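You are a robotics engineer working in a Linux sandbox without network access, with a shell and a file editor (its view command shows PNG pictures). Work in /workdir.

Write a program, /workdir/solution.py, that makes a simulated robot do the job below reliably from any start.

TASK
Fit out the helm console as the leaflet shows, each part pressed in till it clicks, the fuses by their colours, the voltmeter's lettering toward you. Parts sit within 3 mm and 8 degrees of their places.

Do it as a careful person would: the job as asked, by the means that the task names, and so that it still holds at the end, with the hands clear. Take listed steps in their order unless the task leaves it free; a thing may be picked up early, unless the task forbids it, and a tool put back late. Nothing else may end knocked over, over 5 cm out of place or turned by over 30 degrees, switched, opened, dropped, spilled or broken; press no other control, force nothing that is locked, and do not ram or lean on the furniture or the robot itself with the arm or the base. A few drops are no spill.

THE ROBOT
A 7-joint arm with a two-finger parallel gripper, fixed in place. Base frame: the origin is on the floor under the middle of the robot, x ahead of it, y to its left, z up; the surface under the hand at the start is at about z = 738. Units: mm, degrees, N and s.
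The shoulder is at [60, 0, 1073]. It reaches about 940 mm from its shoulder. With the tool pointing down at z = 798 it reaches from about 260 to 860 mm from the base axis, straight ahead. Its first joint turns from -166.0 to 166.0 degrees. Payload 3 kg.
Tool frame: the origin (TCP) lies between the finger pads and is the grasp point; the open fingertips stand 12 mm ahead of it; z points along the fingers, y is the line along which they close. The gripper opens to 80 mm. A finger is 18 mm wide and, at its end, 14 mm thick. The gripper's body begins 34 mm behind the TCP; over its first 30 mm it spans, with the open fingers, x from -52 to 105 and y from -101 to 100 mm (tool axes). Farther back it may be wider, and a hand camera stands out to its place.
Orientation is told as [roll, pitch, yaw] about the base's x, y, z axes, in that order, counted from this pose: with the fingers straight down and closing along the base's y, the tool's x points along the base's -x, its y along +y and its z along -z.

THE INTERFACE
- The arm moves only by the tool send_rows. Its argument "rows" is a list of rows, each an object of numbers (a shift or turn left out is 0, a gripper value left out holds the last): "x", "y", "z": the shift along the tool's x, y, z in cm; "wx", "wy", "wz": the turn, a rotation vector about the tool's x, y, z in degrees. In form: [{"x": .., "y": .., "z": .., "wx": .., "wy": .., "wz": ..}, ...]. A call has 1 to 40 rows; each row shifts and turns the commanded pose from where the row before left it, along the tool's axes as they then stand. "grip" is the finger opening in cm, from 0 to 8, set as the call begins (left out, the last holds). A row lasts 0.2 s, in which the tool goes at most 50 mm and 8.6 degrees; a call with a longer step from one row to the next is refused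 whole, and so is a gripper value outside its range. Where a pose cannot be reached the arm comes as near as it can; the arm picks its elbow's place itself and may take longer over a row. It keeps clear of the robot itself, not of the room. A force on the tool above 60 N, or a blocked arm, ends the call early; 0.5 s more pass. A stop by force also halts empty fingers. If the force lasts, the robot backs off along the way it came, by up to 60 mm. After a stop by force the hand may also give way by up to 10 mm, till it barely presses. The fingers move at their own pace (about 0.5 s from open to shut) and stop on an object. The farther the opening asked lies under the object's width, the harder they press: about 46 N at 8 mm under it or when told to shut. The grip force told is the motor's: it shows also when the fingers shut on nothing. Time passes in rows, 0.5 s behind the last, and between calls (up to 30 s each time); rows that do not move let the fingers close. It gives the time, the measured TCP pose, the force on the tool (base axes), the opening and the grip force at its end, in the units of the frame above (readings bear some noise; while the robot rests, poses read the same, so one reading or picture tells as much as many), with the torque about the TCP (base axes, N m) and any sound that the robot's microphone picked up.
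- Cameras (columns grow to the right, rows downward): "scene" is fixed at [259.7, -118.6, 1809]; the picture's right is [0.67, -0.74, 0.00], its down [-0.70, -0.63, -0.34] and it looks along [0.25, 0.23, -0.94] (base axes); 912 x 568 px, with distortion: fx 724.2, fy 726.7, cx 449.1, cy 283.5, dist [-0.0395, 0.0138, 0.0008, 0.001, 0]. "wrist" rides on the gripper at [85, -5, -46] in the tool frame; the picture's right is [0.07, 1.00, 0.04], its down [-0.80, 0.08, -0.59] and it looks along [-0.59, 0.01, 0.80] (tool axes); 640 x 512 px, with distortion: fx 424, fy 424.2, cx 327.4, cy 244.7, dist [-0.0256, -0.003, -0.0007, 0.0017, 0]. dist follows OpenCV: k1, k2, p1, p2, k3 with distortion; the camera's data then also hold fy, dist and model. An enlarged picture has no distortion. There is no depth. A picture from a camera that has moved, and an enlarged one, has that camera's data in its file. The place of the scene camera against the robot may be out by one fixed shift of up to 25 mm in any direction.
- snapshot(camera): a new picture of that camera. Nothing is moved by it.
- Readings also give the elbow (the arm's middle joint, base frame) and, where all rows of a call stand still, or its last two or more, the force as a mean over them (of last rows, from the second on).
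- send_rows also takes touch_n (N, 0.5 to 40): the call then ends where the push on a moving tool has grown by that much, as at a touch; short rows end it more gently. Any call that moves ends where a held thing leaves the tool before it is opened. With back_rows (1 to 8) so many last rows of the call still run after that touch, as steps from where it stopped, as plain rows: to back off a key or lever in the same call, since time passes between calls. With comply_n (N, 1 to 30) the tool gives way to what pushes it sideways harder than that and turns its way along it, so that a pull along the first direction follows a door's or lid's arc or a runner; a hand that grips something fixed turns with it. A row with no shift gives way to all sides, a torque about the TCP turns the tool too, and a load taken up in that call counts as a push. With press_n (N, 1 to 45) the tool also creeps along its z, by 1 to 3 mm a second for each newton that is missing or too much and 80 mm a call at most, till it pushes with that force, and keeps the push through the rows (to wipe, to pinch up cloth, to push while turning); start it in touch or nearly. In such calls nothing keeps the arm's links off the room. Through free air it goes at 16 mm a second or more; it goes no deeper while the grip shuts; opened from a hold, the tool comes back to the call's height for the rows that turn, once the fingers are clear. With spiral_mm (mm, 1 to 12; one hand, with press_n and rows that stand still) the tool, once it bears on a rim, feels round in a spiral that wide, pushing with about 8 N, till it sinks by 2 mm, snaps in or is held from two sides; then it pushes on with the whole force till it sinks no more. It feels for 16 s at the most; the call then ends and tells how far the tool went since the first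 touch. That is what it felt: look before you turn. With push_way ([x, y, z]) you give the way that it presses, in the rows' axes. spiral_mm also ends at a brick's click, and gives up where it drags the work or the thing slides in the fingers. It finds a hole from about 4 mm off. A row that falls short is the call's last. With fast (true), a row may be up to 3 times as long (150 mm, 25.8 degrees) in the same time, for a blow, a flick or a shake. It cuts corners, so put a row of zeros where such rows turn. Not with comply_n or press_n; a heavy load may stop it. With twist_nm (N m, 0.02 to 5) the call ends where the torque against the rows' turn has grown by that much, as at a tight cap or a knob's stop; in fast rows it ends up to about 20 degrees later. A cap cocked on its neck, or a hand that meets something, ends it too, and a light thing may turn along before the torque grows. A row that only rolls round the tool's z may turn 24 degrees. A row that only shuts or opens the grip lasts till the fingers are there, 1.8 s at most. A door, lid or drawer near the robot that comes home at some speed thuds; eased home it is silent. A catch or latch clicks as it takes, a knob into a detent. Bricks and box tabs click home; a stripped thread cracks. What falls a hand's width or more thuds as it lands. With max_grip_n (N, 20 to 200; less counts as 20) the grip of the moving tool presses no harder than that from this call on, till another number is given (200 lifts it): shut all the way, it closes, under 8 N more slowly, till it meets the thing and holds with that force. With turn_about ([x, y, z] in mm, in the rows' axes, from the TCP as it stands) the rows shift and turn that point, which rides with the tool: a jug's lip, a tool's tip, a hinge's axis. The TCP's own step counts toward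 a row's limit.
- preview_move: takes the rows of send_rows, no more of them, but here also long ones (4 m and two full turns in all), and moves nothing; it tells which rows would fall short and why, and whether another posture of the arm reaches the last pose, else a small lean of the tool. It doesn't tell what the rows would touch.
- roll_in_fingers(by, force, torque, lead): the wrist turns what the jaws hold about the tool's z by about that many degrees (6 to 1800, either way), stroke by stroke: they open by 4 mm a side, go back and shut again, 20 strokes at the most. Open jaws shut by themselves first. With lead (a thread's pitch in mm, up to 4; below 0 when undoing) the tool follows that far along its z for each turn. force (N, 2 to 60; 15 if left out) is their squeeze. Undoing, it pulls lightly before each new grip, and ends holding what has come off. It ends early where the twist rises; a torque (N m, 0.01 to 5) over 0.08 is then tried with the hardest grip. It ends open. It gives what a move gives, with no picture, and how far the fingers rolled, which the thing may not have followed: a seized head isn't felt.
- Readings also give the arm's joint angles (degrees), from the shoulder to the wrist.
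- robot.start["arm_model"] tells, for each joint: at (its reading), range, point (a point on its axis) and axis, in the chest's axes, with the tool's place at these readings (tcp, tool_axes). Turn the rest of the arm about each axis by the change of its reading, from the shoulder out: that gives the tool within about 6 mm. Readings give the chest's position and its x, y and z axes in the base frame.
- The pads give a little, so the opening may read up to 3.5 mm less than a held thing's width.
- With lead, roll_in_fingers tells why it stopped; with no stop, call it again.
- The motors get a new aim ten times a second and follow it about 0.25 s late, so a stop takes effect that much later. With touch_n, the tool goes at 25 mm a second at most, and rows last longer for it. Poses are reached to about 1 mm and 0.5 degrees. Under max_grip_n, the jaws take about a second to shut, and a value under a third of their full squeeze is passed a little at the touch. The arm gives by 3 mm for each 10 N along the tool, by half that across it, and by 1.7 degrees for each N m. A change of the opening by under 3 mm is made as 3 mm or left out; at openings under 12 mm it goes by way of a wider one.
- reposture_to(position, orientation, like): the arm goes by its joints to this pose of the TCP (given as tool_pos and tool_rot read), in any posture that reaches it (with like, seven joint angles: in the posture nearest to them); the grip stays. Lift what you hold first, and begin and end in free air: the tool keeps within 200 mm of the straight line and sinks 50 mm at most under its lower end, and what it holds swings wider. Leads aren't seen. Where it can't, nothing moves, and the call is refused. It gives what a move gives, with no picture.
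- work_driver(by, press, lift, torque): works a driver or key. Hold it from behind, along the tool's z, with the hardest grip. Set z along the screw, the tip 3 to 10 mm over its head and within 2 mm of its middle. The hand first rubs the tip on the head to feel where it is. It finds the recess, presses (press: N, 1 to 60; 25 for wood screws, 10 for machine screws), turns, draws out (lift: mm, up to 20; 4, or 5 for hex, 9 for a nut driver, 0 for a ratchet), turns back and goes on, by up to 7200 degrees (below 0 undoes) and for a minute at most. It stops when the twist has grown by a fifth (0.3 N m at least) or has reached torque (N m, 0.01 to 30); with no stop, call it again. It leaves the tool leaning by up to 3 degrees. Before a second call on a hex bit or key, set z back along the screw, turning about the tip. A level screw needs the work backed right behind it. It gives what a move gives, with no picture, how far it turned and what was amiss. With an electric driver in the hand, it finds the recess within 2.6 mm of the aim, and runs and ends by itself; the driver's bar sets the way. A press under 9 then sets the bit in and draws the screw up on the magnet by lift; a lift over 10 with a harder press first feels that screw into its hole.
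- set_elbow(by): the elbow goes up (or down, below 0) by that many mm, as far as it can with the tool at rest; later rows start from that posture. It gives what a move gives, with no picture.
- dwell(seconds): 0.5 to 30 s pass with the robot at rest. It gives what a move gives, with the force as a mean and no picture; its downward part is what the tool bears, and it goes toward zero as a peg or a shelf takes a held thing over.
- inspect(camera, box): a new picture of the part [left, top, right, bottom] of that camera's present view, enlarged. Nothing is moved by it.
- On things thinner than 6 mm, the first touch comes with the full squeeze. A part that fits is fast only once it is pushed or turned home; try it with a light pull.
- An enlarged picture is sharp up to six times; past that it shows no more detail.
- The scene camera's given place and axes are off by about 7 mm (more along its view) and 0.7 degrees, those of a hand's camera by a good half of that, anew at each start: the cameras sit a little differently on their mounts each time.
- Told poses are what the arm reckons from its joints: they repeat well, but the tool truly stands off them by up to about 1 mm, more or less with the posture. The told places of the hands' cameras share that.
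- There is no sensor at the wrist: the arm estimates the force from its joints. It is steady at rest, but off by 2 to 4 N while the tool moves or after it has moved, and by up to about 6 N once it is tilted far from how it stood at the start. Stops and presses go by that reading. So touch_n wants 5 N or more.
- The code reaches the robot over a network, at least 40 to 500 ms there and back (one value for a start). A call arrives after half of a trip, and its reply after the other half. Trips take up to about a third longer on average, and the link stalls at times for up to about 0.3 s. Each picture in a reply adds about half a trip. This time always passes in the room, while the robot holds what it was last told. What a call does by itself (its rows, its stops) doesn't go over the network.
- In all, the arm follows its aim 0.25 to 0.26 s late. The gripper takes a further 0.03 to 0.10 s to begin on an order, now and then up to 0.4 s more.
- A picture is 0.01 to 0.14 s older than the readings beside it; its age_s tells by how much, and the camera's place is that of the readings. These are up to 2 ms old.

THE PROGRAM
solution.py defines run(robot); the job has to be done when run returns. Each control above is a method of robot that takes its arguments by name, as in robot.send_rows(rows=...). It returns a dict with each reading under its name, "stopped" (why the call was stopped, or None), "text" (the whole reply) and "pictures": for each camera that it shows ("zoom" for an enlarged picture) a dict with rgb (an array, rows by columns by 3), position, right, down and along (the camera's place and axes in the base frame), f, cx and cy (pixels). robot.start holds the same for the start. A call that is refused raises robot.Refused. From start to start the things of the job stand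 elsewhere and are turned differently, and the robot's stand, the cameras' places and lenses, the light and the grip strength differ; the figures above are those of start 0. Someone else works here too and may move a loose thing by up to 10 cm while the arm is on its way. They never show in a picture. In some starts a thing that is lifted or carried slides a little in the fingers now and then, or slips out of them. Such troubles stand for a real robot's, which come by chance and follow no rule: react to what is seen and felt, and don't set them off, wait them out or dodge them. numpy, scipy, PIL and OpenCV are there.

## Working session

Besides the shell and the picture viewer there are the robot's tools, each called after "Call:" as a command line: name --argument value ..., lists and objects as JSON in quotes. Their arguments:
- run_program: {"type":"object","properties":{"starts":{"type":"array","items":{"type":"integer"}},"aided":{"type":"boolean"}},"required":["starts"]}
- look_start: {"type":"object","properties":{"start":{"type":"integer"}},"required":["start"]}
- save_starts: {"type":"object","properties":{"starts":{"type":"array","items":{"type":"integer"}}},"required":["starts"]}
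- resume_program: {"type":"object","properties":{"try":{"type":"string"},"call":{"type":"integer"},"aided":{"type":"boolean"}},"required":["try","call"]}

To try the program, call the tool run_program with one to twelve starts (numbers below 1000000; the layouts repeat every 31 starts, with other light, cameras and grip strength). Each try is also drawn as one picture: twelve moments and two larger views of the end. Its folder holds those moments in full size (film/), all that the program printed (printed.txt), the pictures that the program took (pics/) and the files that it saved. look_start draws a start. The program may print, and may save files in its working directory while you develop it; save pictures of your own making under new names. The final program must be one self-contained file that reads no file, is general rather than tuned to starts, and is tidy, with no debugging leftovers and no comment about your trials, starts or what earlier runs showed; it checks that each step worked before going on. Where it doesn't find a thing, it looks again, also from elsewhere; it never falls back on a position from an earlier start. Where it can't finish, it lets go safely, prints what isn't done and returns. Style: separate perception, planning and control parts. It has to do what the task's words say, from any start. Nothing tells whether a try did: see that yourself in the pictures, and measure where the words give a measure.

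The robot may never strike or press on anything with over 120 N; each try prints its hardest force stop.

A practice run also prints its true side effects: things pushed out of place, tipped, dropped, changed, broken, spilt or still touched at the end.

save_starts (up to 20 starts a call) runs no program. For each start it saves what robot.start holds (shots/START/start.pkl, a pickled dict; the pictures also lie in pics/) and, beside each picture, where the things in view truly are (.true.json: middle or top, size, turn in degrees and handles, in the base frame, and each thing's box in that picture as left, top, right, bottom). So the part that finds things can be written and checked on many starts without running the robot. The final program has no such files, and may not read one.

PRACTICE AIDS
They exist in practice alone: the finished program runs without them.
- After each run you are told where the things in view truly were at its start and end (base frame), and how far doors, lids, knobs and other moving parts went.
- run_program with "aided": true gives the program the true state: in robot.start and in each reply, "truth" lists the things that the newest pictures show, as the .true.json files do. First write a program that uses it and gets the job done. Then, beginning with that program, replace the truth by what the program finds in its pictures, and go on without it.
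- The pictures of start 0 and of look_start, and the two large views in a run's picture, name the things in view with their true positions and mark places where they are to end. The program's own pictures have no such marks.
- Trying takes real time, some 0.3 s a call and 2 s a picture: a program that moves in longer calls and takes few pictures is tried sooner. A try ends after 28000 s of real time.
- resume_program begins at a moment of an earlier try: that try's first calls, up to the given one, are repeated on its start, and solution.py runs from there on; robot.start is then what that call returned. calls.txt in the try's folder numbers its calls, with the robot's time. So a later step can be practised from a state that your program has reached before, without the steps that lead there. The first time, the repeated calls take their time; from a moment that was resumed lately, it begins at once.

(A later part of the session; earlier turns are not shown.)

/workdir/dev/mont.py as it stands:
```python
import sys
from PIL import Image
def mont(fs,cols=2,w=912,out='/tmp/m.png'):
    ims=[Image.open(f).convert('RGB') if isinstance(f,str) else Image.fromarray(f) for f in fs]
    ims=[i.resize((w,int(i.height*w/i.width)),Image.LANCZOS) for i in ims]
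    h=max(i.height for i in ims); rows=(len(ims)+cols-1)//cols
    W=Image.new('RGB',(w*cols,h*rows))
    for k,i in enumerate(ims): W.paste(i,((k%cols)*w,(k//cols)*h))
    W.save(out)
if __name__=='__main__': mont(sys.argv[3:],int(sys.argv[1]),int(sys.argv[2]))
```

Call:
run_program --starts '[0,1]'

```text
start 0: the program ran to its end; ended at 172 s after 136 calls; force stops 0; side effects: none; picture: runs/006_start0/film.png
truly, at the start (base frame, mm): lamp rocker middle [387.0, 518.0, 749.0], turned 90.0 degrees; lamp rocker middle [510.0, 354.0, 749.0], turned -127.0 degrees; lamp rocker middle [591.0, 491.0, 749.0], turned -177.0 degrees; horn rocker middle [411.0, 105.0, 749.0], turned 39.0 degrees; voltmeter middle [383.0, 330.0, 751.0], turned 85.0 degrees; power outlet barrel middle [644.0, 395.0, 756.0], turned 62.0 degrees; main switch grip middle [706.0, 418.0, 753.0], turned 139.0 degrees; cube relay middle [394.0, 424.0, 751.0], turned -128.0 degrees; cube relay middle [470.0, 553.0, 751.0], turned 25.0 degrees; terminal boot middle [351.0, 109.0, 747.0], turned 36.0 degrees; terminal boot middle [496.0, 476.0, 747.0], turned 157.0 degrees; blade fuse middle [639.0, -160.0, 740.0], turned 179.0 degrees; blade fuse middle [641.0, -46.0, 740.0], turned 64.0 degrees; blade fuse middle [718.0, -208.0, 740.0], turned -55.0 degrees; blade fuse middle [594.0, -57.0, 740.0], turned 96.0 degrees; blade fuse middle [508.0, -41.0, 740.0], turned -167.0 degrees
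truly, at the end (base frame, mm): lamp rocker middle [510.0, 354.0, 749.0], turned -127.0 degrees; lamp rocker middle [591.0, 491.0, 749.0], turned -177.0 degrees; horn rocker middle [411.0, 105.0, 749.0], turned 39.0 degrees; power outlet barrel middle [644.0, 395.0, 756.0], turned 62.0 degrees; main switch grip middle [706.0, 418.0, 753.0], turned 139.0 degrees; terminal boot middle [351.0, 109.0, 747.0], turned 36.0 degrees; blade fuse middle [639.0, -160.0, 740.0], turned 179.0 degrees; blade fuse middle [641.0, -46.0, 740.0], turned 64.0 degrees; blade fuse middle [718.0, -208.0, 740.0], turned -55.0 degrees; blade fuse middle [594.0, -57.0, 740.0], turned 96.0 degrees; blade fuse middle [508.0, -41.0, 740.0], turned -167.0 degrees; fuse cover middle [398.0, -63.0, 751.0], turned -160.0 degrees; seal tape middle [622.0, 620.0, 747.0], turned 95.0 degrees; drain bung middle [533.0, 606.0, 747.0], turned 15.0 degrees; leaflet middle [858.0, 59.0, 870.0], turned -90.0 degrees; lift handle middle [503.0, 665.0, 748.0], turned 21.0 degrees
96.81676506996155

start 1: the program ran to its end; ended at 196 s after 86 calls; force stops 0; side effects: none; picture: runs/006_start1/film.png
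truly, at the start (base frame, mm): lamp rocker middle [729.0, 152.0, 758.0], turned 160.0 degrees; lamp rocker middle [655.0, 73.0, 758.0], turned -46.0 degrees; lamp rocker middle [748.0, 323.0, 758.0], turned -45.0 degrees; horn rocker middle [540.0, 154.0, 758.0], turned -40.0 degrees; voltmeter middle [467.0, 275.0, 761.0], turned -173.0 degrees; power outlet barrel middle [609.0, 326.0, 766.0], turned 67.0 degrees; main switch grip middle [416.0, -332.0, 762.0], turned -88.0 degrees; cube relay middle [679.0, 169.0, 760.0], turned -86.0 degrees; cube relay middle [697.0, 271.0, 760.0], turned -125.0 degrees; terminal boot middle [699.0, -310.0, 756.0], turned 128.0 degrees; terminal boot middle [442.0, -104.0, 756.0], turned 168.0 degrees; blade fuse middle [499.0, -393.0, 748.0], turned 130.0 degrees; blade fuse middle [703.0, -372.0, 748.0], turned -91.0 degrees; blade fuse middle [414.0, -424.0, 748.0], turned 1.0 degrees; blade fuse middle [540.0, -292.0, 748.0], turned 26.0 degrees; blade fuse middle [639.0, -351.0, 748.0], turned -119.0 degrees
truly, at the end (base frame, mm): lamp rocker middle [729.0, 152.0, 758.0], turned 160.0 degrees; lamp rocker middle [655.0, 73.0, 758.0], turned -46.0 degrees; lamp rocker middle [748.0, 323.0, 758.0], turned -45.0 degrees; horn rocker middle [540.0, 154.0, 758.0], turned -40.0 degrees; voltmeter middle [467.0, 275.0, 761.0], turned -173.0 degrees; power outlet barrel middle [609.0, 326.0, 766.0], turned 67.0 degrees; main switch grip middle [416.0, -332.0, 762.0], turned -88.0 degrees; cube relay middle [679.0, 169.0, 760.0], turned -86.0 degrees; cube relay middle [697.0, 271.0, 760.0], turned -125.0 degrees; terminal boot middle [699.0, -310.0, 756.0], turned 128.0 degrees; terminal boot middle [442.0, -104.0,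 756.0], turned 168.0 degrees; blade fuse middle [499.0, -393.0, 748.0], turned 130.0 degrees; blade fuse middle [703.0, -372.0, 748.0], turned -91.0 degrees; blade fuse middle [414.0, -424.0, 748.0], turned 1.0 degrees; blade fuse middle [540.0, -292.0, 748.0], turned 26.0 degrees; blade fuse middle [639.0, -351.0, 748.0], turned -119.0 degrees
0 [479.4 470.3 757.7] [0.0, 0.1, 48.1] [-1.0, 0.8, 1.4] [-0.35, -0.01, 0.15] True [ 32.7  43.9  15.6 106.  -20.1  32.9  13.1]
-15 [480.  469.  759.7] [0.0, -14.8, 48.0] [-1.1, 1.2, 2.0] [-0.18, 0.12, 0.22] True [ 36.9  41.2   8.5 115.7 -26.3   9.5  20. ]
-22 [478.8 469.5 760.1] [-0.1, -22.1, 48.0] [-0.7, 2.0, 1.9] [-0.54, 0.25, 0.05] True [ 43.6  41.4   0.4 118.8 -28.5  -2.6  24.6]
-26 [480.8 470.  760.4] [0.1, -26.1, 47.9] [-1.1, 1.5, 0.7] [-0.2, 0.17, -0.05] True [ 48.1  42.4  -4.6 119.9 -27.5  -9.3  25.7]
-30 [478.8 469.6 760.5] [0.0, -29.7, 47.9] [-0.1, 2.6, 1.3] [-0.31, 0.17, -0.04] True [ 52.9  43.5  -9.4 121.4 -24.7 -15.8  25.6]
-35 [479.4 468.1 760.4] [-0.1, -34.8, 48.0] [1.0, 1.9, 2.1] [-0.44, 0.34, 0.06] True [ 57.5  45.6 -13.7 122.8 -20.  -24.1  23.9]
-42 [478.8 469.1 770.8] [0.1, -40.9, 48.0] [-0.1, 0.6, 1.8] [-0.28, 0.35, -0.04] True [ 47.   45.6   1.7 125.1   1.8 -31.7  -2.2]
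0 [480.4 469.9 757.8] [-0.1, -0.2, 48.0] [-1.2, 1.5, 1.0] [-0.3, -0.13, 0.24] True [ 49.9  42.3  -1.7 106.8   2.   30.7  -1. ]
15 [480.5 470.7 759.5] [-0.1, 14.9, 47.9] [-1.2, 1.2, 1.0] [-0.09, 0.0, 0.11] True [49.2 47.9 -1.1 92.2  0.9 54.9 -0.3]
30 [478.7 469.4 760.6] [0.3, 30.1, 48.1] [-1.4, 3.8, 0.7] [-0.36, -0.15, 0.27] True [48.3 57.9 -0.2 72.7  0.5 79.5 -0.1]
45 [478.6 468.4 760.5] [-0.2, 44.8, 47.8] [-2.1, 2.3, 0.6] [-0.13, -0.02, 0.26] True [ 48.1  83.6   0.3  26.9  -0.2 114.4   0.4]
50 [477.3 467.1 760.6] [0.0, 45.3, 48.0] [-2.0, 3.4, 0.3] [-0.16, -0.09, 0.43] True [ 48.1  84.3   0.1  25.7   0.  115.3   0.3]
55 [474.6 464.3 760.5] [-0.1, 46.3, 47.8] [-1.5, 3.9, 0.7] [-0.12, -0.07, 0.43] True [ 48.3  83.8  -0.3  26.8   0.4 115.7   0.2]
60 [472.3 461.4 760.4] [-0.2, 47.3, 47.8] [0.2, 4.1, -1.7] [-0.16, 0.12, 0.22] True [ 48.1  83.1   0.4  28.3  -0.2 115.9   0.4]
65 [472.6 461.8 760.4] [0.2, 47.1, 48.1] [-0.6, 4.3, 1.4] [-0.24, 0.07, 0.42] False [ 48.6  82.6  -1.4  29.2   1.5 115.3  -0.2]
70 [470.5 459.7 760.4] [-0.1, 47.9, 47.9] [-1.1, 2.2, -0.2] [-0.11, -0.09, 0.22] True [ 48.3  82.6  -0.4  29.5   0.6 115.9   0.2]
```

Call:
save_starts --starts '[31,62,32]'

```text
shots/31: start.pkl, pics/000_scene.true.json, pics/000_wrist.true.json
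shots/62: start.pkl, pics/000_scene.true.json, pics/000_wrist.true.json
shots/32: start.pkl, pics/000_scene.true.json, pics/000_wrist.true.json
```

```bash
cd /workdir/dev; python3 -c "
import pickle,json
from mont import mont
V=pickle.load(open('../runs/006_start0/views.pkl','rb'))
print([(i,v[0]) for i,v in enumerate(V)][25:])
mont([v[1]['rgb'] for v in V[25:40]],4,480,'/tmp/m0.png')
mont([v[1]['rgb'] for v in V[40:]],4,480,'/tmp/m1.png')
for i in (0,31,62,1,32):
    s=pickle.load(open(f'../shots/{i}/start.pkl','rb'))
    print(i,s['tool_pos'],s['pictures']['scene']['position'],s['pictures']['wrist']['f'],[(t['centre'],t['yaw'],t['size']) for t in json.load(open(f'../shots/{i}/pics/000_scene.true.json'))['things']][:3])
"
```

```text
[(25, 'rocker'), (26, 'rocker'), (27, 'rocker'), (28, 'fuse'), (29, 'fuse'), (30, 'fuse'), (31, 'cover'), (32, 'cover'), (33, 'cover'), (34, 'boot'), (35, 'boot'), (36, 'volt'), (37, 'volt'), (38, 'volt'), (39, 'relay'), (40, 'relay'), (41, 'relay'), (42, 'relay2'), (43, 'relay2'), (44, 'relay2'), (45, 'rocker2'), (46, 'rocker2'), (47, 'outlet'), (48, 'outlet'), (49, 'grip'), (50, 'grip'), (51, 'grip')]
0 [363.5, 425.7, 1044.7] [ 259.7 -118.6 1809. ] 424.0 [([387.0, 518.0, 749.0], 90.0, [24.0, 43.0, 37.0]), ([510.0, 354.0, 749.0], -127.0, [24.0, 43.0, 37.0]), ([591.0, 491.0, 749.0], -177.0, [24.0, 43.0, 37.0])]
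31 [376.7, 331.8, 1083.5] [ 322.2 -105.1 1827. ] 426.0 [([387.0, 518.0, 749.0], 90.0, [24.0, 43.0, 37.0]), ([510.0, 354.0, 749.0], -127.0, [24.0, 43.0, 37.0]), ([591.0, 491.0, 749.0], -177.0, [24.0, 43.0, 37.0])]
62 [397.6, 238.6, 1099.4] [ 262.9 -169.9 1790.9] 380.9 [([387.0, 518.0, 749.0], 90.0, [24.0, 43.0, 37.0]), ([510.0, 354.0, 749.0], -127.0, [24.0, 43.0, 37.0]), ([591.0, 491.0, 749.0], -177.0, [24.0, 43.0, 37.0])]
1 [463.1, 7.0, 1084.4] [ 318.8   15.9 1839.7] 392.4 [([729.0, 152.0, 758.0], 160.0, [26.0, 48.0, 41.0]), ([655.0, 73.0, 758.0], -46.0, [26.0, 48.0, 41.0]), ([748.0, 323.0, 758.0], -45.0, [26.0, 48.0, 41.0])]
32 [318.4, -365.7, 1091.5] [ 347.  -148.7 1842.8] 341.5 [([729.0, 152.0, 758.0], 160.0, [26.0, 48.0, 41.0]), ([655.0, 73.0, 758.0], -46.0, [26.0, 48.0, 41.0]), ([748.0, 323.0, 758.0], -45.0, [26.0, 48.0, 41.0])]
```

View /tmp/m0.png

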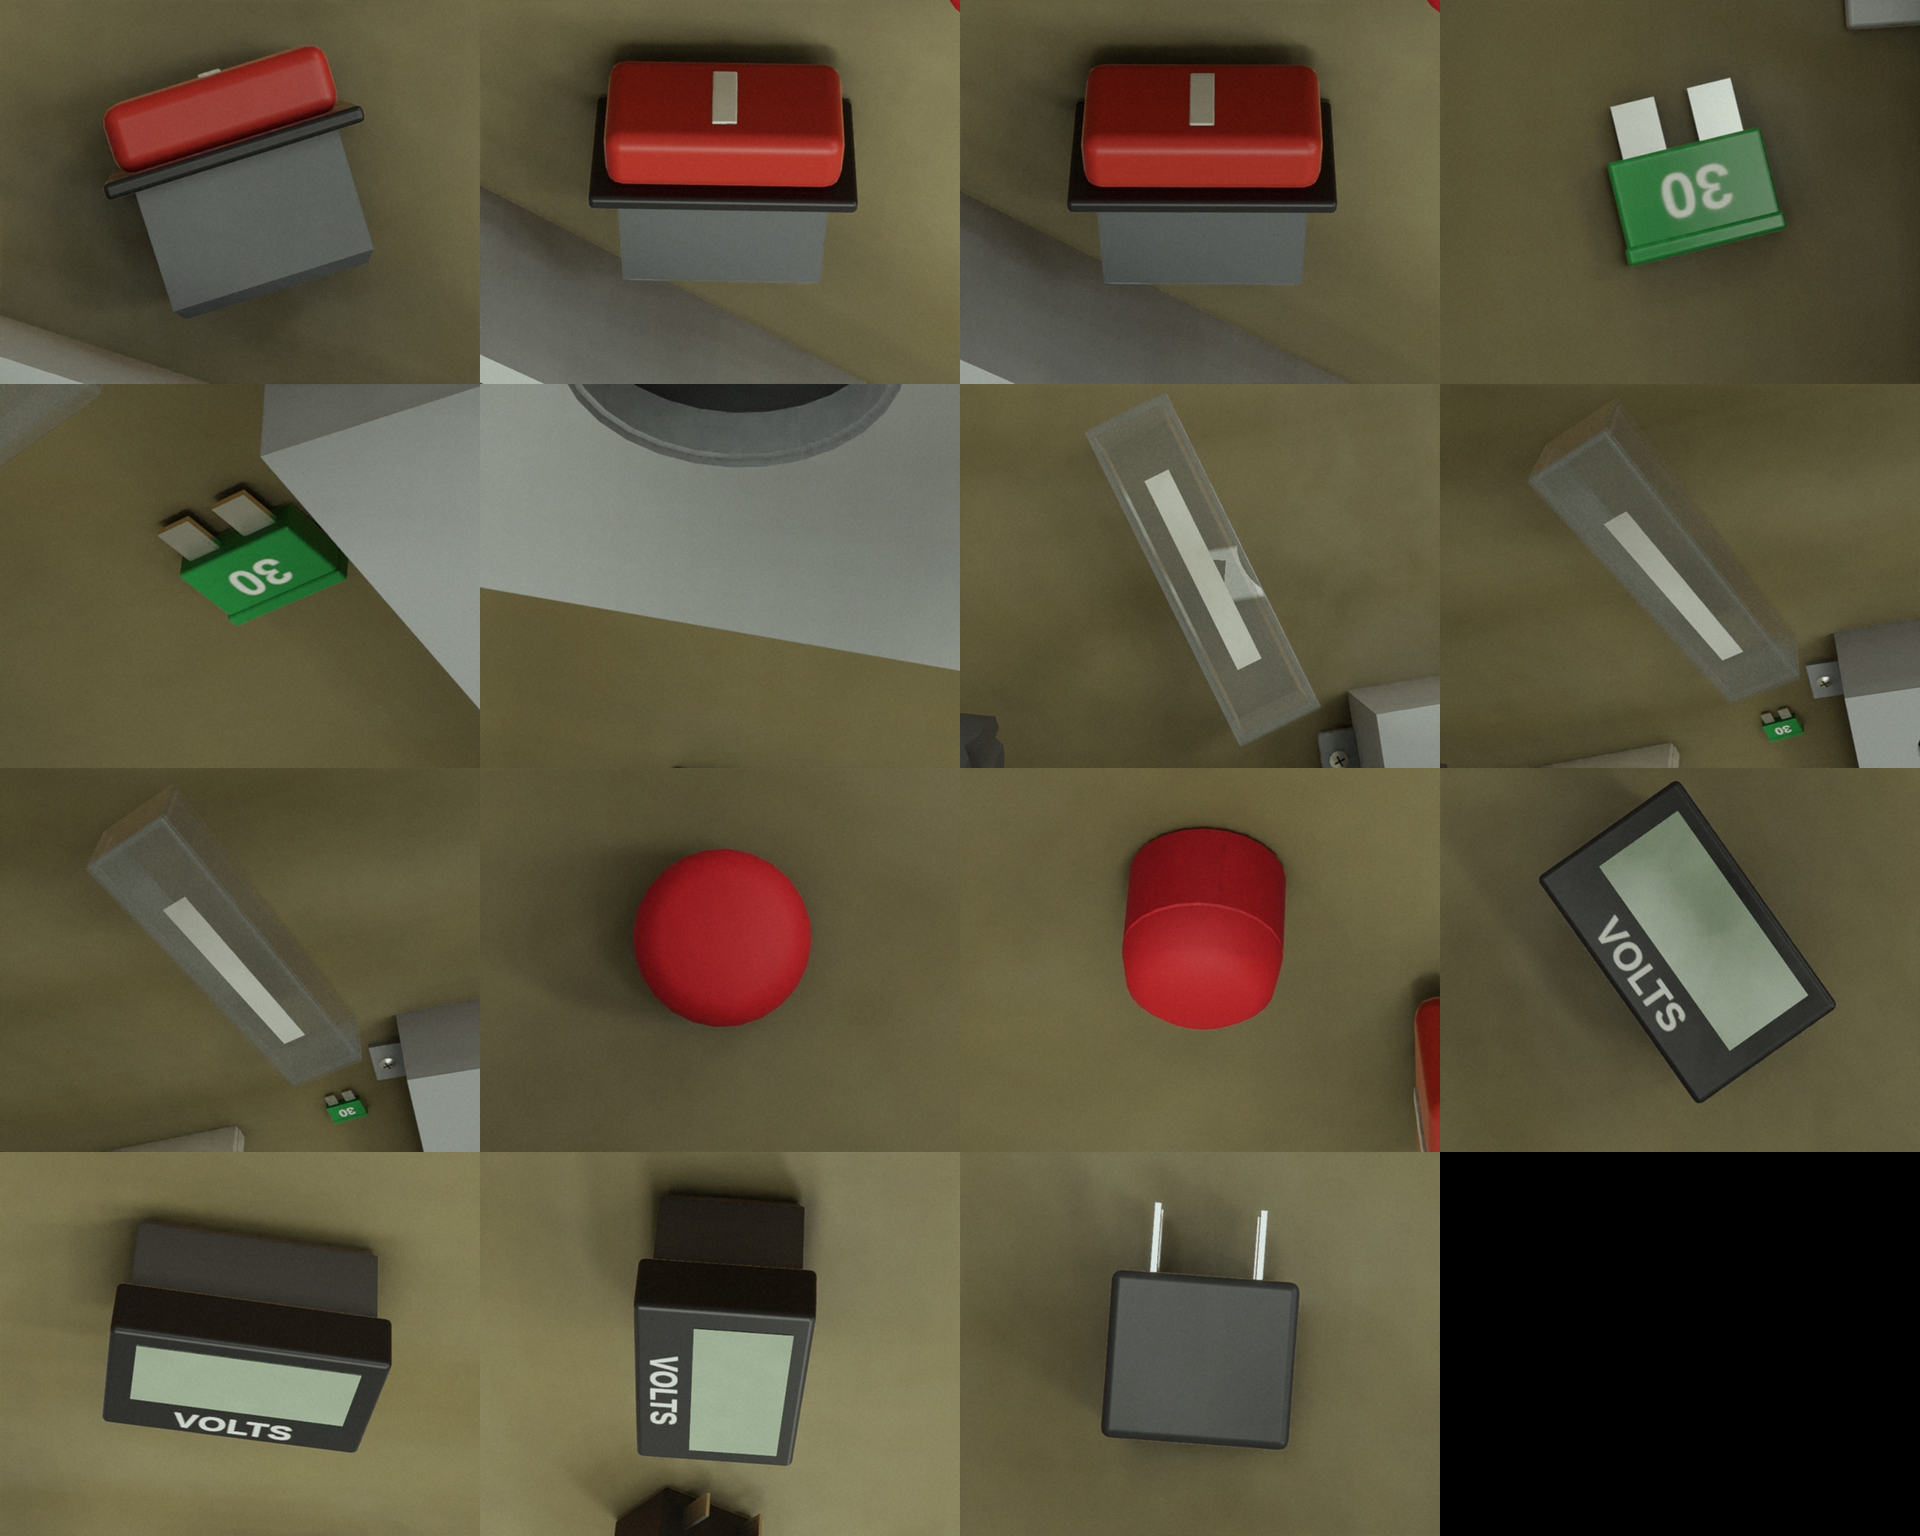

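View /tmp/m1.png

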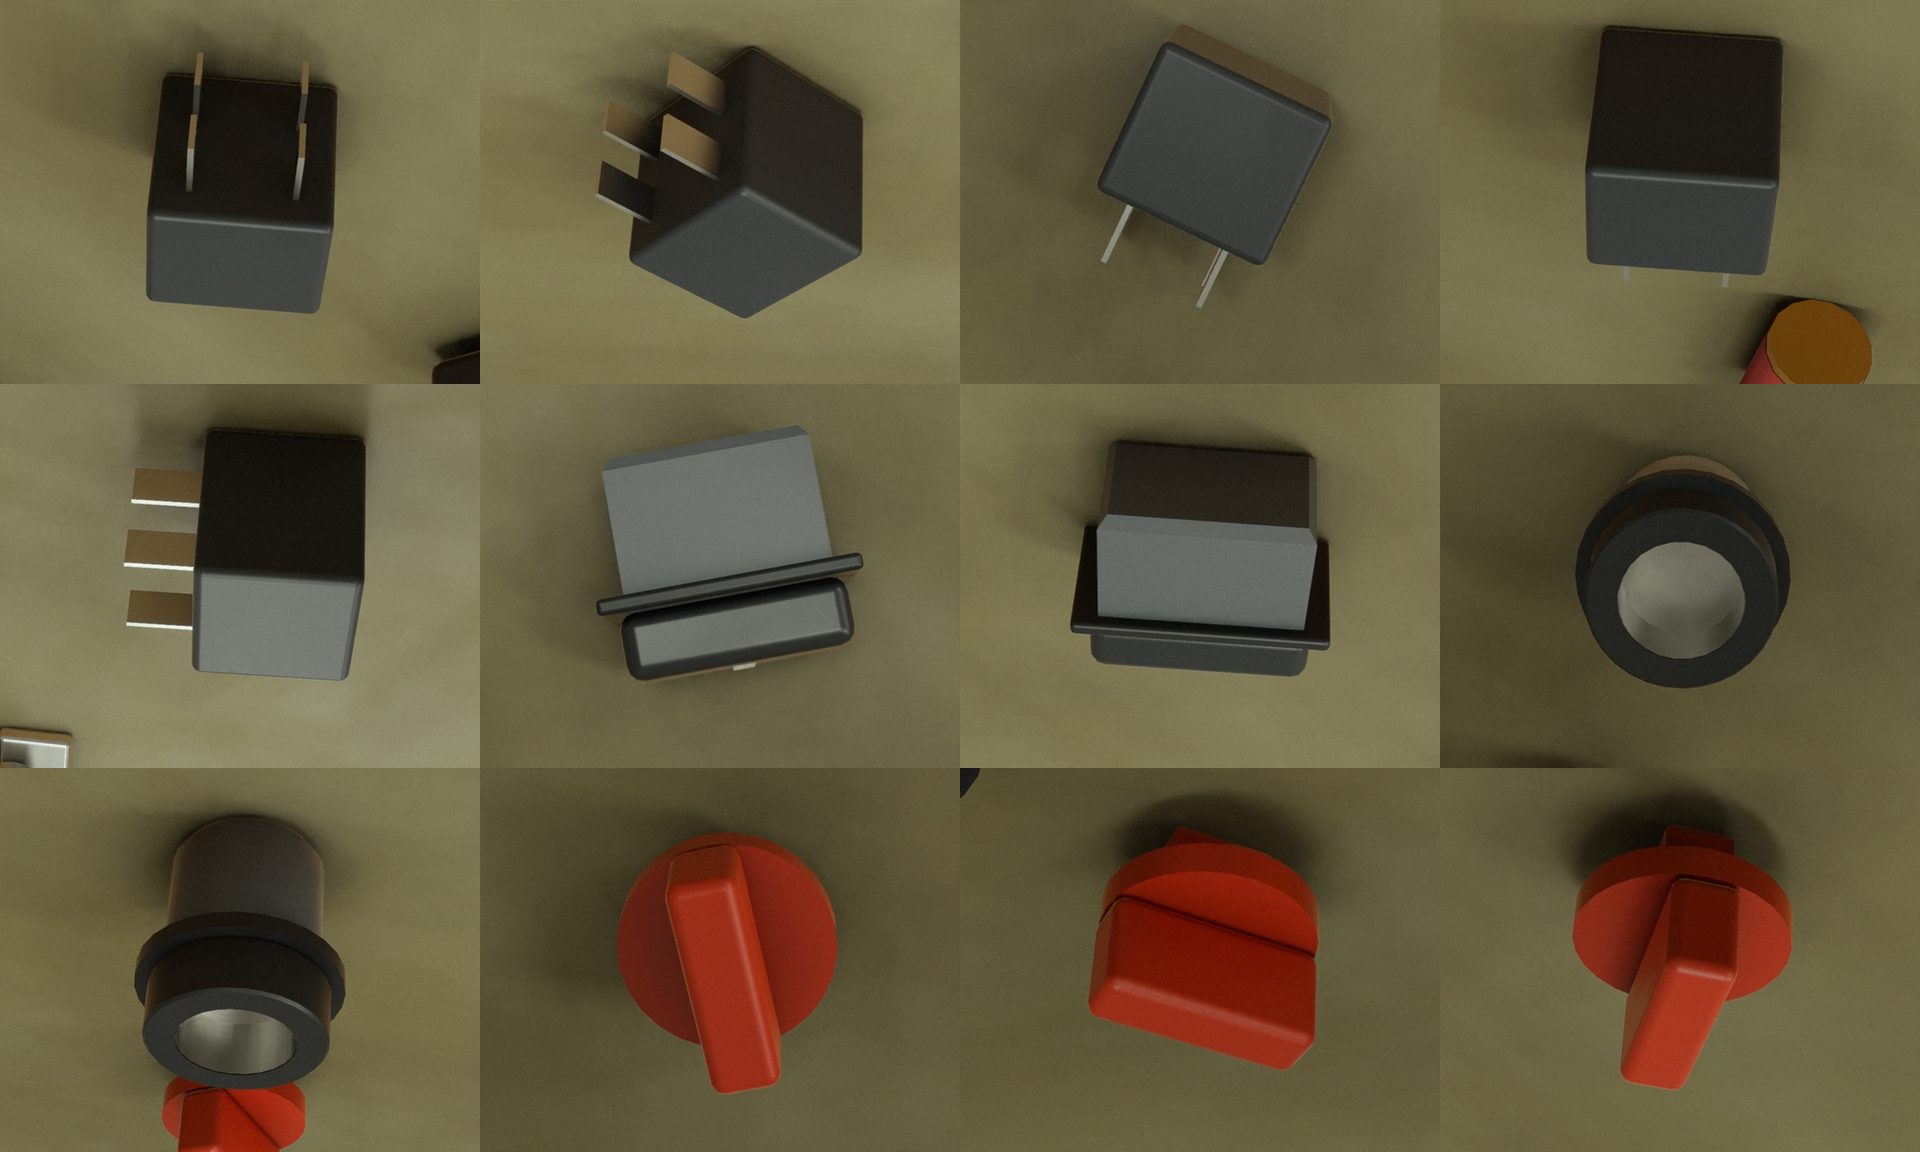

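```bash
cd /workdir/dev; python3 -c "
import pickle,json
from mont import mont
V=pickle.load(open('../runs/006_start0/views.pkl','rb'))
mont([V[i][1]['rgb'] for i in (0,1,2,3,4,5,6,7,8)],3,640,'/tmp/m0.png')
for i in range(10): print({k:v for k,v in V[i][1].items() if k in ('position','f','cx','cy')})
"
```

```text
{'position': array([ 519.3,  138.8, 1076. ]), 'f': 424.0, 'cx': 327.4, 'cy': 244.7}
{'position': array([ 519.3,  138.8, 1076.1]), 'f': 1127.1, 'cx': 73.9, 'cy': 67.0}
{'position': array([ 519.3,  138.8, 1076.1]), 'f': 1122.2, 'cx': 619.0, 'cy': 107.7}
{'position': array([ 519.3,  138.8, 1076.1]), 'f': 1127.1, 'cx': 46.9, 'cy': 417.6}
{'position': array([ 519.3,  138.8, 1076.1]), 'f': 1123.0, 'cx': 593.5, 'cy': 459.2}
{'position': array([ 369.1,  137.5, 1034.5]), 'f': 424.0, 'cx': 327.4, 'cy': 244.7}
{'position': array([ 369. ,  137.5, 1034.6]), 'f': 1214.6, 'cx': 75.4, 'cy': 91.6}
{'position': array([ 369. ,  137.5, 1034.6]), 'f': 1207.6, 'cx': 616.9, 'cy': 132.4}
{'position': array([ 369. ,  137.5, 1034.6]), 'f': 1044.8, 'cx': 47.7, 'cy': 389.8}
{'position': array([ 369. ,  137.5, 1034.6]), 'f': 1037.4, 'cx': 596.0, 'cy': 431.9}
```

View /tmp/m0.png

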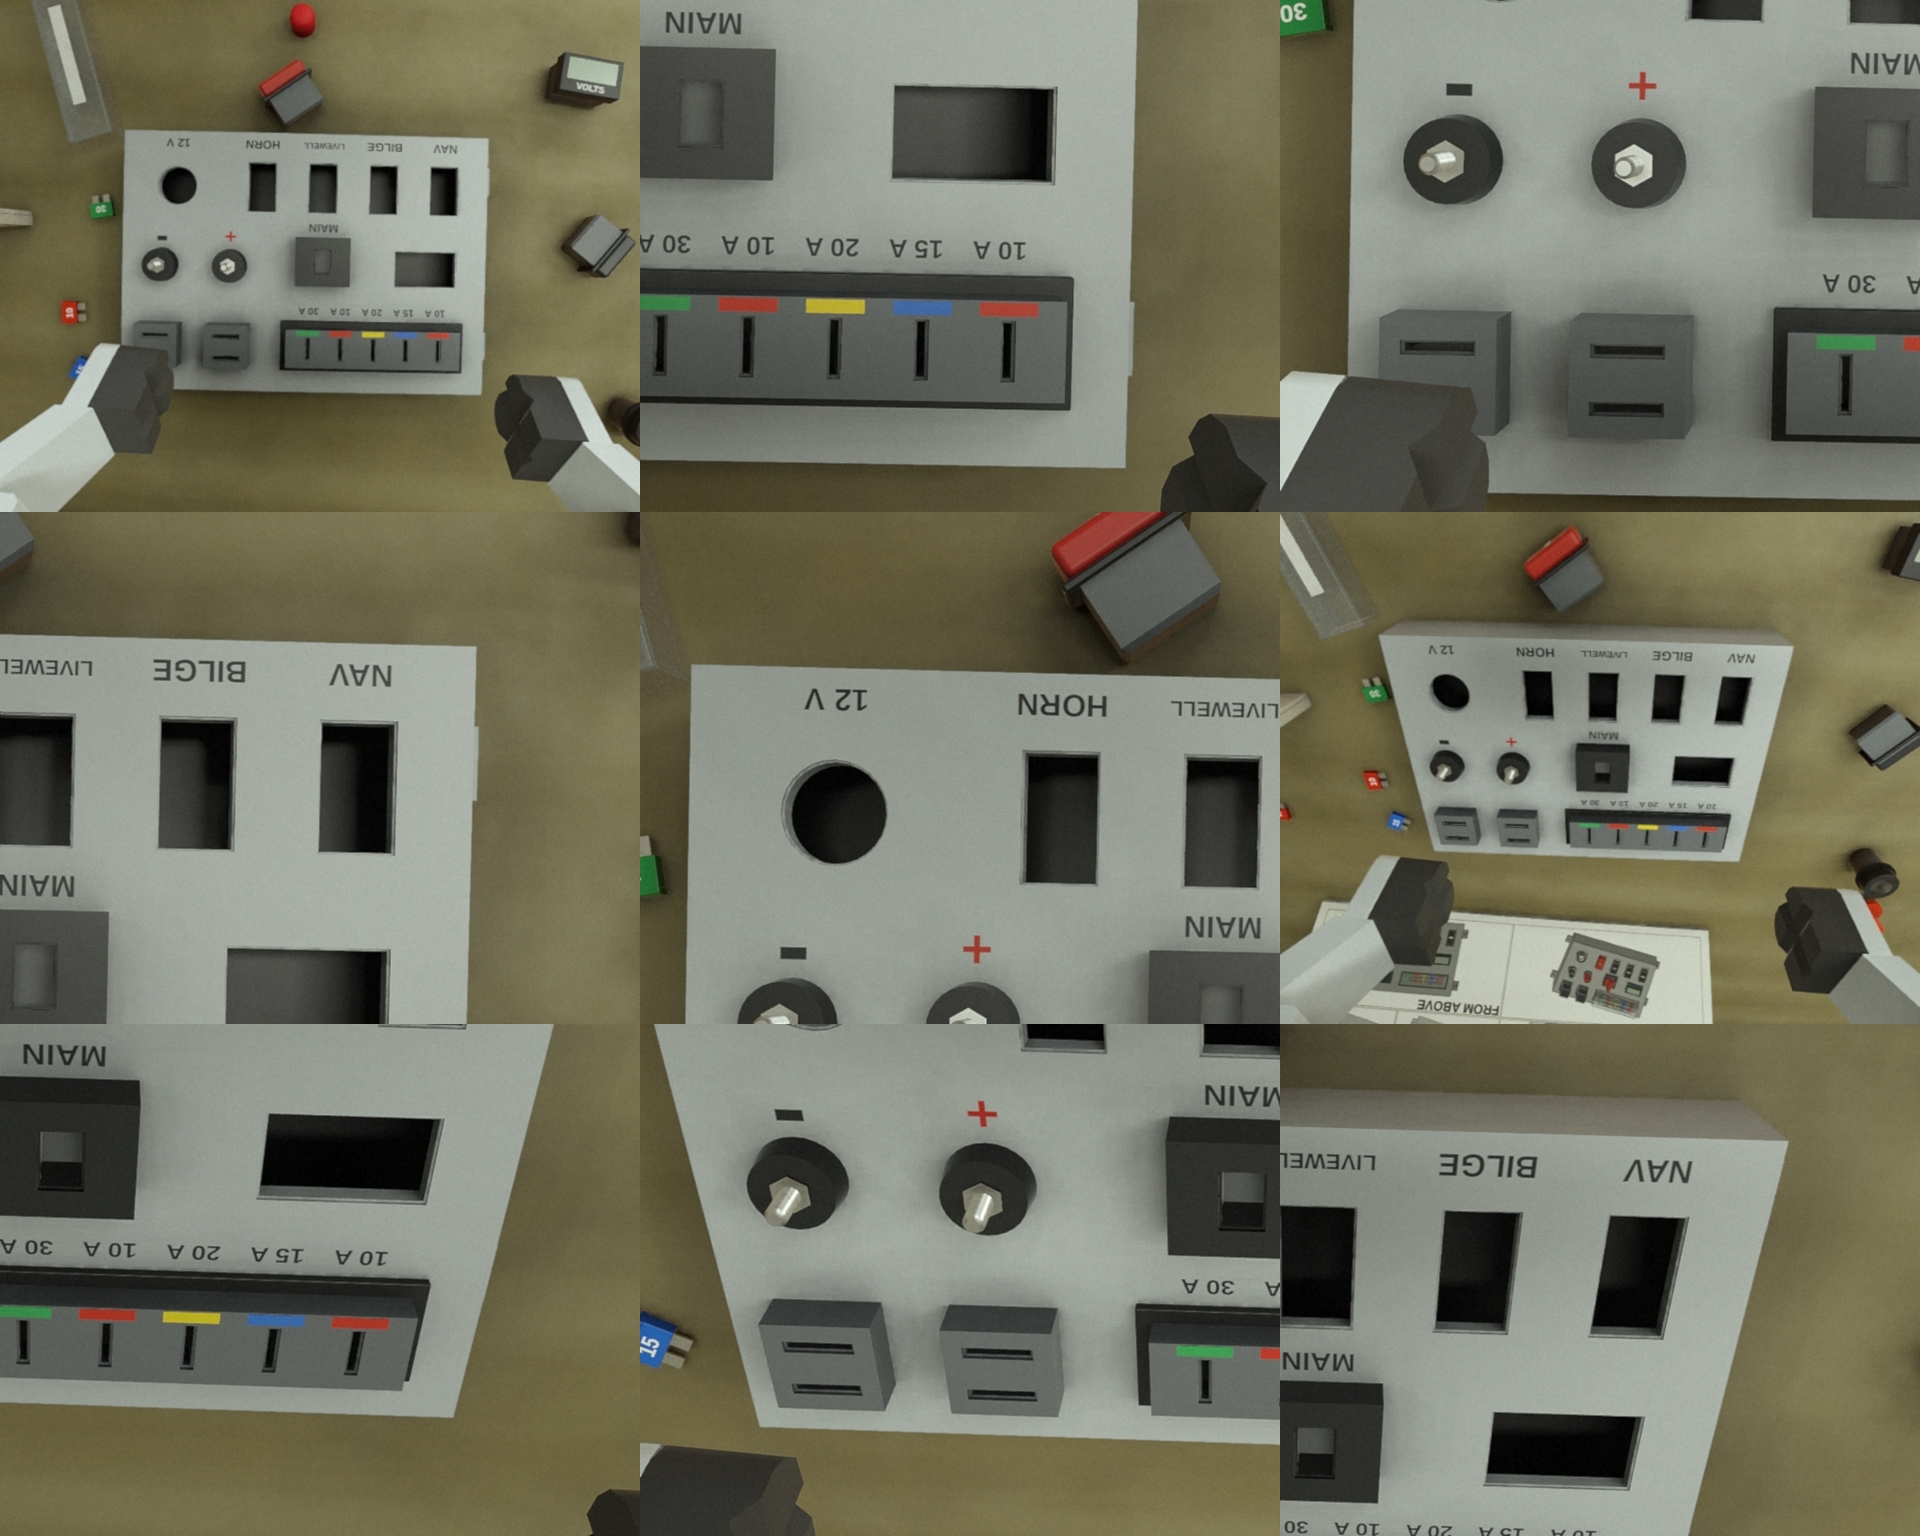

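```bash
mkdir -p /workdir/src && cd /workdir/src && cat > a_geometry.py <<'E'
"""Fits out the helm console in the leaflet's order.

The file has five parts: geometry, the kit's shapes, perception, planning and control.
Lengths are in mm, angles in degrees; a pose is a 4 x 4 matrix in the base frame.
"""
import itertools
from dataclasses import dataclass, field

import cv2
import numpy as np
from scipy import ndimage
from scipy.spatial import ConvexHull
from scipy.spatial.transform import Rotation

# ======================================================================================
# Geometry
# ======================================================================================

X, Y, Z = np.eye(3)


def unit(v):
    v = np.asarray(v, float)
    return v / np.maximum(np.linalg.norm(v, axis=-1, keepdims=True), 1e-12)


def pose_of(rotation=np.eye(3), position=(0, 0, 0)):
    pose = np.eye(4)
    pose[:3, :3], pose[:3, 3] = rotation, position
    return pose


def shift(*offset):
    return pose_of(position=np.hstack(offset))


def turn(axis, degrees):
    return pose_of(Rotation.from_rotvec(unit(axis) * degrees, degrees=True).as_matrix())


def twist(six):
    """The pose of a shift (first three numbers) and a rotation vector (last three)."""
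    return pose_of(Rotation.from_rotvec(six[3:6], degrees=True).as_matrix(), six[:3])


def inverse(pose):
    return pose_of(pose[:3, :3].T, -pose[:3, :3].T @ pose[:3, 3])


def apply(pose, points):
    return np.asarray(points, float) @ pose[:3, :3].T + pose[:3, 3]


def nudged(pose, six):
    """The pose shifted, and turned about its own origin, along the base axes."""
    return pose_of(twist(six)[:3, :3] @ pose[:3, :3], pose[:3, 3] + six[:3])


def difference(start, end):
    """The six numbers with which nudged() takes start to end."""
    spin = Rotation.from_matrix(end[:3, :3] @ start[:3, :3].T).as_rotvec(degrees=True)
    return np.hstack([end[:3, 3] - start[:3, 3], spin])


def apart(a, b):
    """Distance and angle between two poses."""
    six = difference(a, b)
    return np.linalg.norm(six[:3]), np.linalg.norm(six[3:])


def heading(v):
    return np.degrees(np.arctan2(v[1], v[0]))


def angle_between(a, b):
    return np.degrees(np.arccos(np.clip(unit(a) @ unit(b), -1, 1)))


def rectangle(width, depth, z, at=(0, 0)):
    signs = np.array([(-1, -1), (1, -1), (1, 1), (-1, 1)])
    return np.c_[signs * (width / 2, depth / 2) + at, np.full(4, z)]


def circle(diameter, z, at=(0, 0), corners=32):
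    a = np.linspace(0, 2 * np.pi, corners, endpoint=False)
    return np.c_[np.c_[np.cos(a), np.sin(a)] * diameter / 2 + at, np.full(corners, z)]


def block(width, depth, low, high, at=(0, 0), radius=0.0):
    """Corner points of an upright box, its edges rounded by radius."""
    core = np.vstack([rectangle(width - 2 * radius, depth - 2 * radius, z, at)
                      for z in (low + radius, high - radius)])
    if not radius:
        return core
    octant = unit([v for v in itertools.product(range(5), repeat=3) if sum(v) == 4])
    outward = np.sign(core - core.mean(0))
    return (core[:, None] + radius * outward[:, None] * octant).reshape(-1, 3)


def barrel(*rings, at=(0, 0)):
    """Corner points of an upright round body, from (diameter, z) pairs."""
    return np.vstack([circle(diameter, z, at) for diameter, z in rings])


class Shape:
    """A rigid thing made of convex solids, with flat outlines (holes, labels) on its faces."""

    def __init__(self, solids, outlines=()):
        self.solids, self.outlines = list(solids), list(outlines)
        self.points = np.vstack(self.solids + self.outlines)
        self.planes, edges, normals, first = [], [], [], 0
        for solid in self.solids:
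            hull = ConvexHull(solid)
            self.planes.append(np.unique(hull.equations.round(5), axis=0))
            for face, neighbours in enumerate(hull.neighbors):
                for corner, other in enumerate(neighbours):
                    pair = hull.equations[[face, other], :3]
                    if face < other and pair[0] @ pair[1] < 0.9999:
                        edges.append(first + np.delete(hull.simplices[face], corner))
                        normals.append(pair)
            first += len(solid)
        for ring in self.outlines:
            normal = unit(np.cross(ring[1] - ring[0], ring[2] - ring[1]))
            edges += [(first + k, first + (k + 1) % len(ring)) for k in range(len(ring))]
            normals += [(normal, normal)] * len(ring)
            first += len(ring)
        self.edges, self.normals = np.array(edges), np.array(normals)
        bend = np.sum(self.normals[:, 0] * self.normals[:, 1], axis=1)
        self.sharp = (bend < 0.6) | (bend > 0.9999)
        self.low, self.high = self.points.min(0), self.points.max(0)
        self.middle = (self.low + self.high) / 2
        self.radius = np.linalg.norm(self.points - self.middle, axis=1).max()

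    def scaled(self, factor):
        return Shape([s * factor for s in self.solids], [o * factor for o in self.outlines])

    def hides(self, points, eye):
        """Which points this shape hides from the eye (all in the shape's frame)."""
        hidden = np.zeros(len(points), bool)
        for planes in self.planes:
            outside = points @ planes[:, :3].T + planes[:, 3] + 0.04
            rate = (eye - points) @ planes[:, :3].T + 1e-12
            crossing = -outside / rate
            enters = np.where(rate < 0, crossing, 0).max(1, initial=0)
            leaves = np.where(rate > 0, crossing, 1).min(1, initial=1)
            hidden |= enters < leaves
        return hidden

    def seen_edges(self, eye, count):
        """Evenly spread samples of the edges seen from the eye: (edge number, share along it)."""
        a, b = self.points[self.edges.T]
        facing = np.einsum('eki,ei->ek', self.normals, eye - a) > 0
        shown = np.flatnonzero((facing[:, 0] != facing[:, 1]) | (self.sharp & facing[:, 0]))
        length = np.linalg.norm(np.cross(b[shown] - a[shown], unit(eye - a[shown])), axis=1)
        ends = np.cumsum(length)
        spots = (np.arange(count) + 0.5) / count * ends[-1]
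        which = np.searchsorted(ends, spots)
        edge, share = shown[which], (ends[which] - spots) / length[which]
        clear = ~self.hides(self.edge_points(edge, share)[0], eye)
        return edge[clear], share[clear]

    def edge_points(self, edge, share):
        """Places and directions of edge samples."""
        a, b = self.points[self.edges[edge].T]
        return a + share[:, None] * (b - a), unit(b - a)
E
cd ../dev; cat > edge0.py <<'E'
import sys; sys.path.insert(0,'/workdir/src')
from a_geometry import *
import pickle
class View:
    def __init__(self, picture, mount=np.eye(4)):
        axes = np.column_stack([picture[k] for k in ('right', 'down', 'along')])
        self.told = pose_of(Rotation.from_matrix(axes).as_matrix(), picture['position'])
        self.pose = self.told @ mount
        self.focal = np.array([picture['f'], picture.get('fy', picture['f'])])
        self.centre = np.array([picture['cx'], picture['cy']])
        self.rgb = np.ascontiguousarray(picture['rgb'], np.uint8)
        self.size = np.array(self.rgb.shape[1::-1])
        if picture.get('dist') is not None:
            lens = np.array([[self.focal[0], 0, self.centre[0]], [0, self.focal[1], self.centre[1]], [0, 0, 1]])
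            maps = cv2.initUndistortRectifyMap(lens, np.asarray(picture['dist'], float), None, lens, tuple(self.size), cv2.CV_32F)
            self.rgb = cv2.remap(self.rgb, *maps, cv2.INTER_CUBIC, borderMode=cv2.BORDER_REPLICATE)
        self.smooth = cv2.GaussianBlur(self.rgb.astype(np.float32), (0, 0), 0.8)
    @property
    def eye(self): return self.pose[:3, 3]
    def project(self, points, pose=None):
        local = apply(inverse(self.pose if pose is None else pose), points)
        return local[..., :2] / np.maximum(local[..., 2:], 1) * self.focal + self.centre
    def on_level(self, pixels, z):
        p=(np.asarray(pixels,float)-self.centre)/self.focal
        rays=np.concatenate([p,np.ones_like(p[...,:1])],-1)@self.pose[:3,:3].T
        return self.eye+rays*(z-self.eye[2])/rays[...,2:]
    def shows(self,pixels,margin=3): return np.all((pixels>margin)&(pixels<self.size-1-margin),axis=-1)
def find_edges(view, pixels, normals, reach):
    steps=np.arange(-int(reach)-2,int(reach)+3)
    along=normals[:,::-1]*(1,-1)
    grid=pixels[:,None]+normals[:,None]*steps[:,None]
    prof=sum(cv2.remap(view.smooth,(grid+k*along[:,None]).astype(np.float32),None,cv2.INTER_LINEAR,borderMode=cv2.BORDER_REPLICATE) for k in (-2,0,2))/3
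    slope=np.linalg.norm(prof[:,2:]-prof[:,:-2],axis=2)/2
    left,mid,right=slope[:,:-2],slope[:,1:-1],slope[:,2:]
    steps=steps[2:-2]
    worth=np.where((mid>=left)&(mid>right)&(mid>2),mid/(mid+8),0)*np.exp(-(steps/reach)**2)
    k=worth.argmax(1); i=np.arange(len(k))
    l,m,r=left[i,k],mid[i,k],right[i,k]
    off=steps[k]+0.5*(l-r)/np.minimum(l-2*m+r,-1e-6)
    ok=worth[i,k]>0
    return np.where(ok,off,0),np.where(ok,m/(m+6),0)
def match(view,shape,pose,reach,count=300,scale=1):
    e,t=shape.seen_edges(apply(inverse(pose),view.eye)/scale,count)
    p,d=shape.edge_points(e,t)
    u=view.project(apply(pose,p*scale)); al=unit(view.project(apply(pose,p*scale+d*.1))-u); n=al[:,::-1]*(-1,1)
    ok=view.shows(u); e,t,u,n=e[ok],t[ok],u[ok],n[ok]
    if not len(u): return e,t,u,n,np.zeros(0)
    off,w=find_edges(view,u,n,reach)
    return e,t,u+n*off[:,None],n,w
def draw(view,shape,pose,scale=1,count=1500,im=None):
    im=view.rgb.copy() if im is None else im
    p,_=shape.edge_points(*shape.seen_edges(apply(inverse(pose),view.eye)/scale,count))
    for u in view.project(apply(pose,p*scale)):
        x,y=np.round(u).astype(int)
        if 0<=x<im.shape[1] and 0<=y<im.shape[0]: im[y,x]=(0,255,255)
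    return im
E
cat > t1.py <<'E'
from edge0 import *
np.set_printoptions(suppress=True,precision=1)
V=[View(v[1]) for v in pickle.load(open('../runs/006_start0/views.pkl','rb'))]
for z in (770,775,780,785): print(z,V[0].on_level([(125,130),(489,138),(482,394)],z)[:,:2].ravel(),V[5].on_level([(100,122),(513,134),(459,349)],z)[:,:2].ravel())
z=778
c=V[0].on_level([(125,130),(489,138),(482,394)],z); T=shift((c[0]+c[2])/2)@turn(Z,heading(c[0]-c[1])); print(T,np.linalg.norm(c[0]-c[1]),np.linalg.norm(c[2]-c[1]))
def m(n,i,pts,h=0):
    p=apply(inverse(T),V[i].on_level(np.array(pts)%(640,512),z+h))[:,:2]/.94; print(n,p.mean(0),np.abs(p[1]-p[0]))
m('volt',1,[(893,84),(1055,184)]); m('nav',3,[(322,720),(395,855)]); m('bil',3,[(160,716),(235,851)]);m('horn',4,[(1023,750),(1098,886)]);m('12v',4,[(781,758),(888,866)])
m('main',0,[(296,237),(350,287)],12); m('key',1,[(680,78),(723,148)],12); m('base',0,[(280,321),(462,373)],3); m('blk',0,[(284,328),(460,371)],12)
m('s1',1,[(1001,319),(1016,383)],12);m('s5',2,[(1838,352),(1853,416)],12);m('c1',1,[(980,302),(1039,317)],12)
m('r1',2,[(1568,324),(1683,439)],12);m('r2',2,[(1380,320),(1494,435)],12);m('rs',2,[(1589,342),(1666,359)],12);m('rs',2,[(1588,401),(1665,418)],12)
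m('p+',2,[(1592,120),(1680,208)],8);m('p-',2,[(1403,117),(1491,205)],8)
E
python3 t1.py
```

```text
770 [450.6 -10.1 436.1 251.6 621.2 261.1] [453.   -8.2 439.5 250.6 623.6 260.2]
775 [451.7  -7.6 437.4 249.7 619.5 259.1] [451.4  -5.5 438.2 248.5 618.8 257.8]
780 [452.8  -5.2 438.8 247.9 617.9 257.1] [449.8  -2.7 436.9 246.4 614.  255.5]
785 [453.9  -2.8 440.2 246.1 616.2 255.1] [448.2   0.  435.5 244.2 609.2 253.2]
[[  0.1   1.    0.  535.5]
 [ -1.    0.1   0.  125.9]
 [  0.    0.    1.  778. ]
 [  0.    0.    0.    1. ]] 255.1846955324222 180.5098655940812
volt [-90.6   3.7] [46.4 27.3]
nav [-103.8  -55.5] [21.4 37.5]
bil [-58.4 -55.7] [21.9 37.5]
horn [ 32.7 -55.9] [21.8 37.8]
12v [ 96.3 -56.3] [30.6 29.7]
main [-13.9  -1.4] [39.5 35.1]
key [-13.7  -1.4] [12.  18.7]
base [-50.9  61.4] [136.   36.1]
blk [-50.5  60.8] [127.4  28.6]
s1 [-98.2  61.5] [ 4.5 17.3]
s5 [-3.8 61.5] [ 4.4 17.3]
c1 [-98.2  50.3] [16.1  3.8]
r1 [55.9 61.9] [31.7 30.7]
r2 [106.9  61.8] [31.3 30.7]
rs [55.5 53.5] [20.9  4.2]
rs [55.5 69.5] [20.9  4.2]
p+ [55.1  3.1] [24.6 23.7]
p- [106.9   3.3] [24.5 23.7]
```

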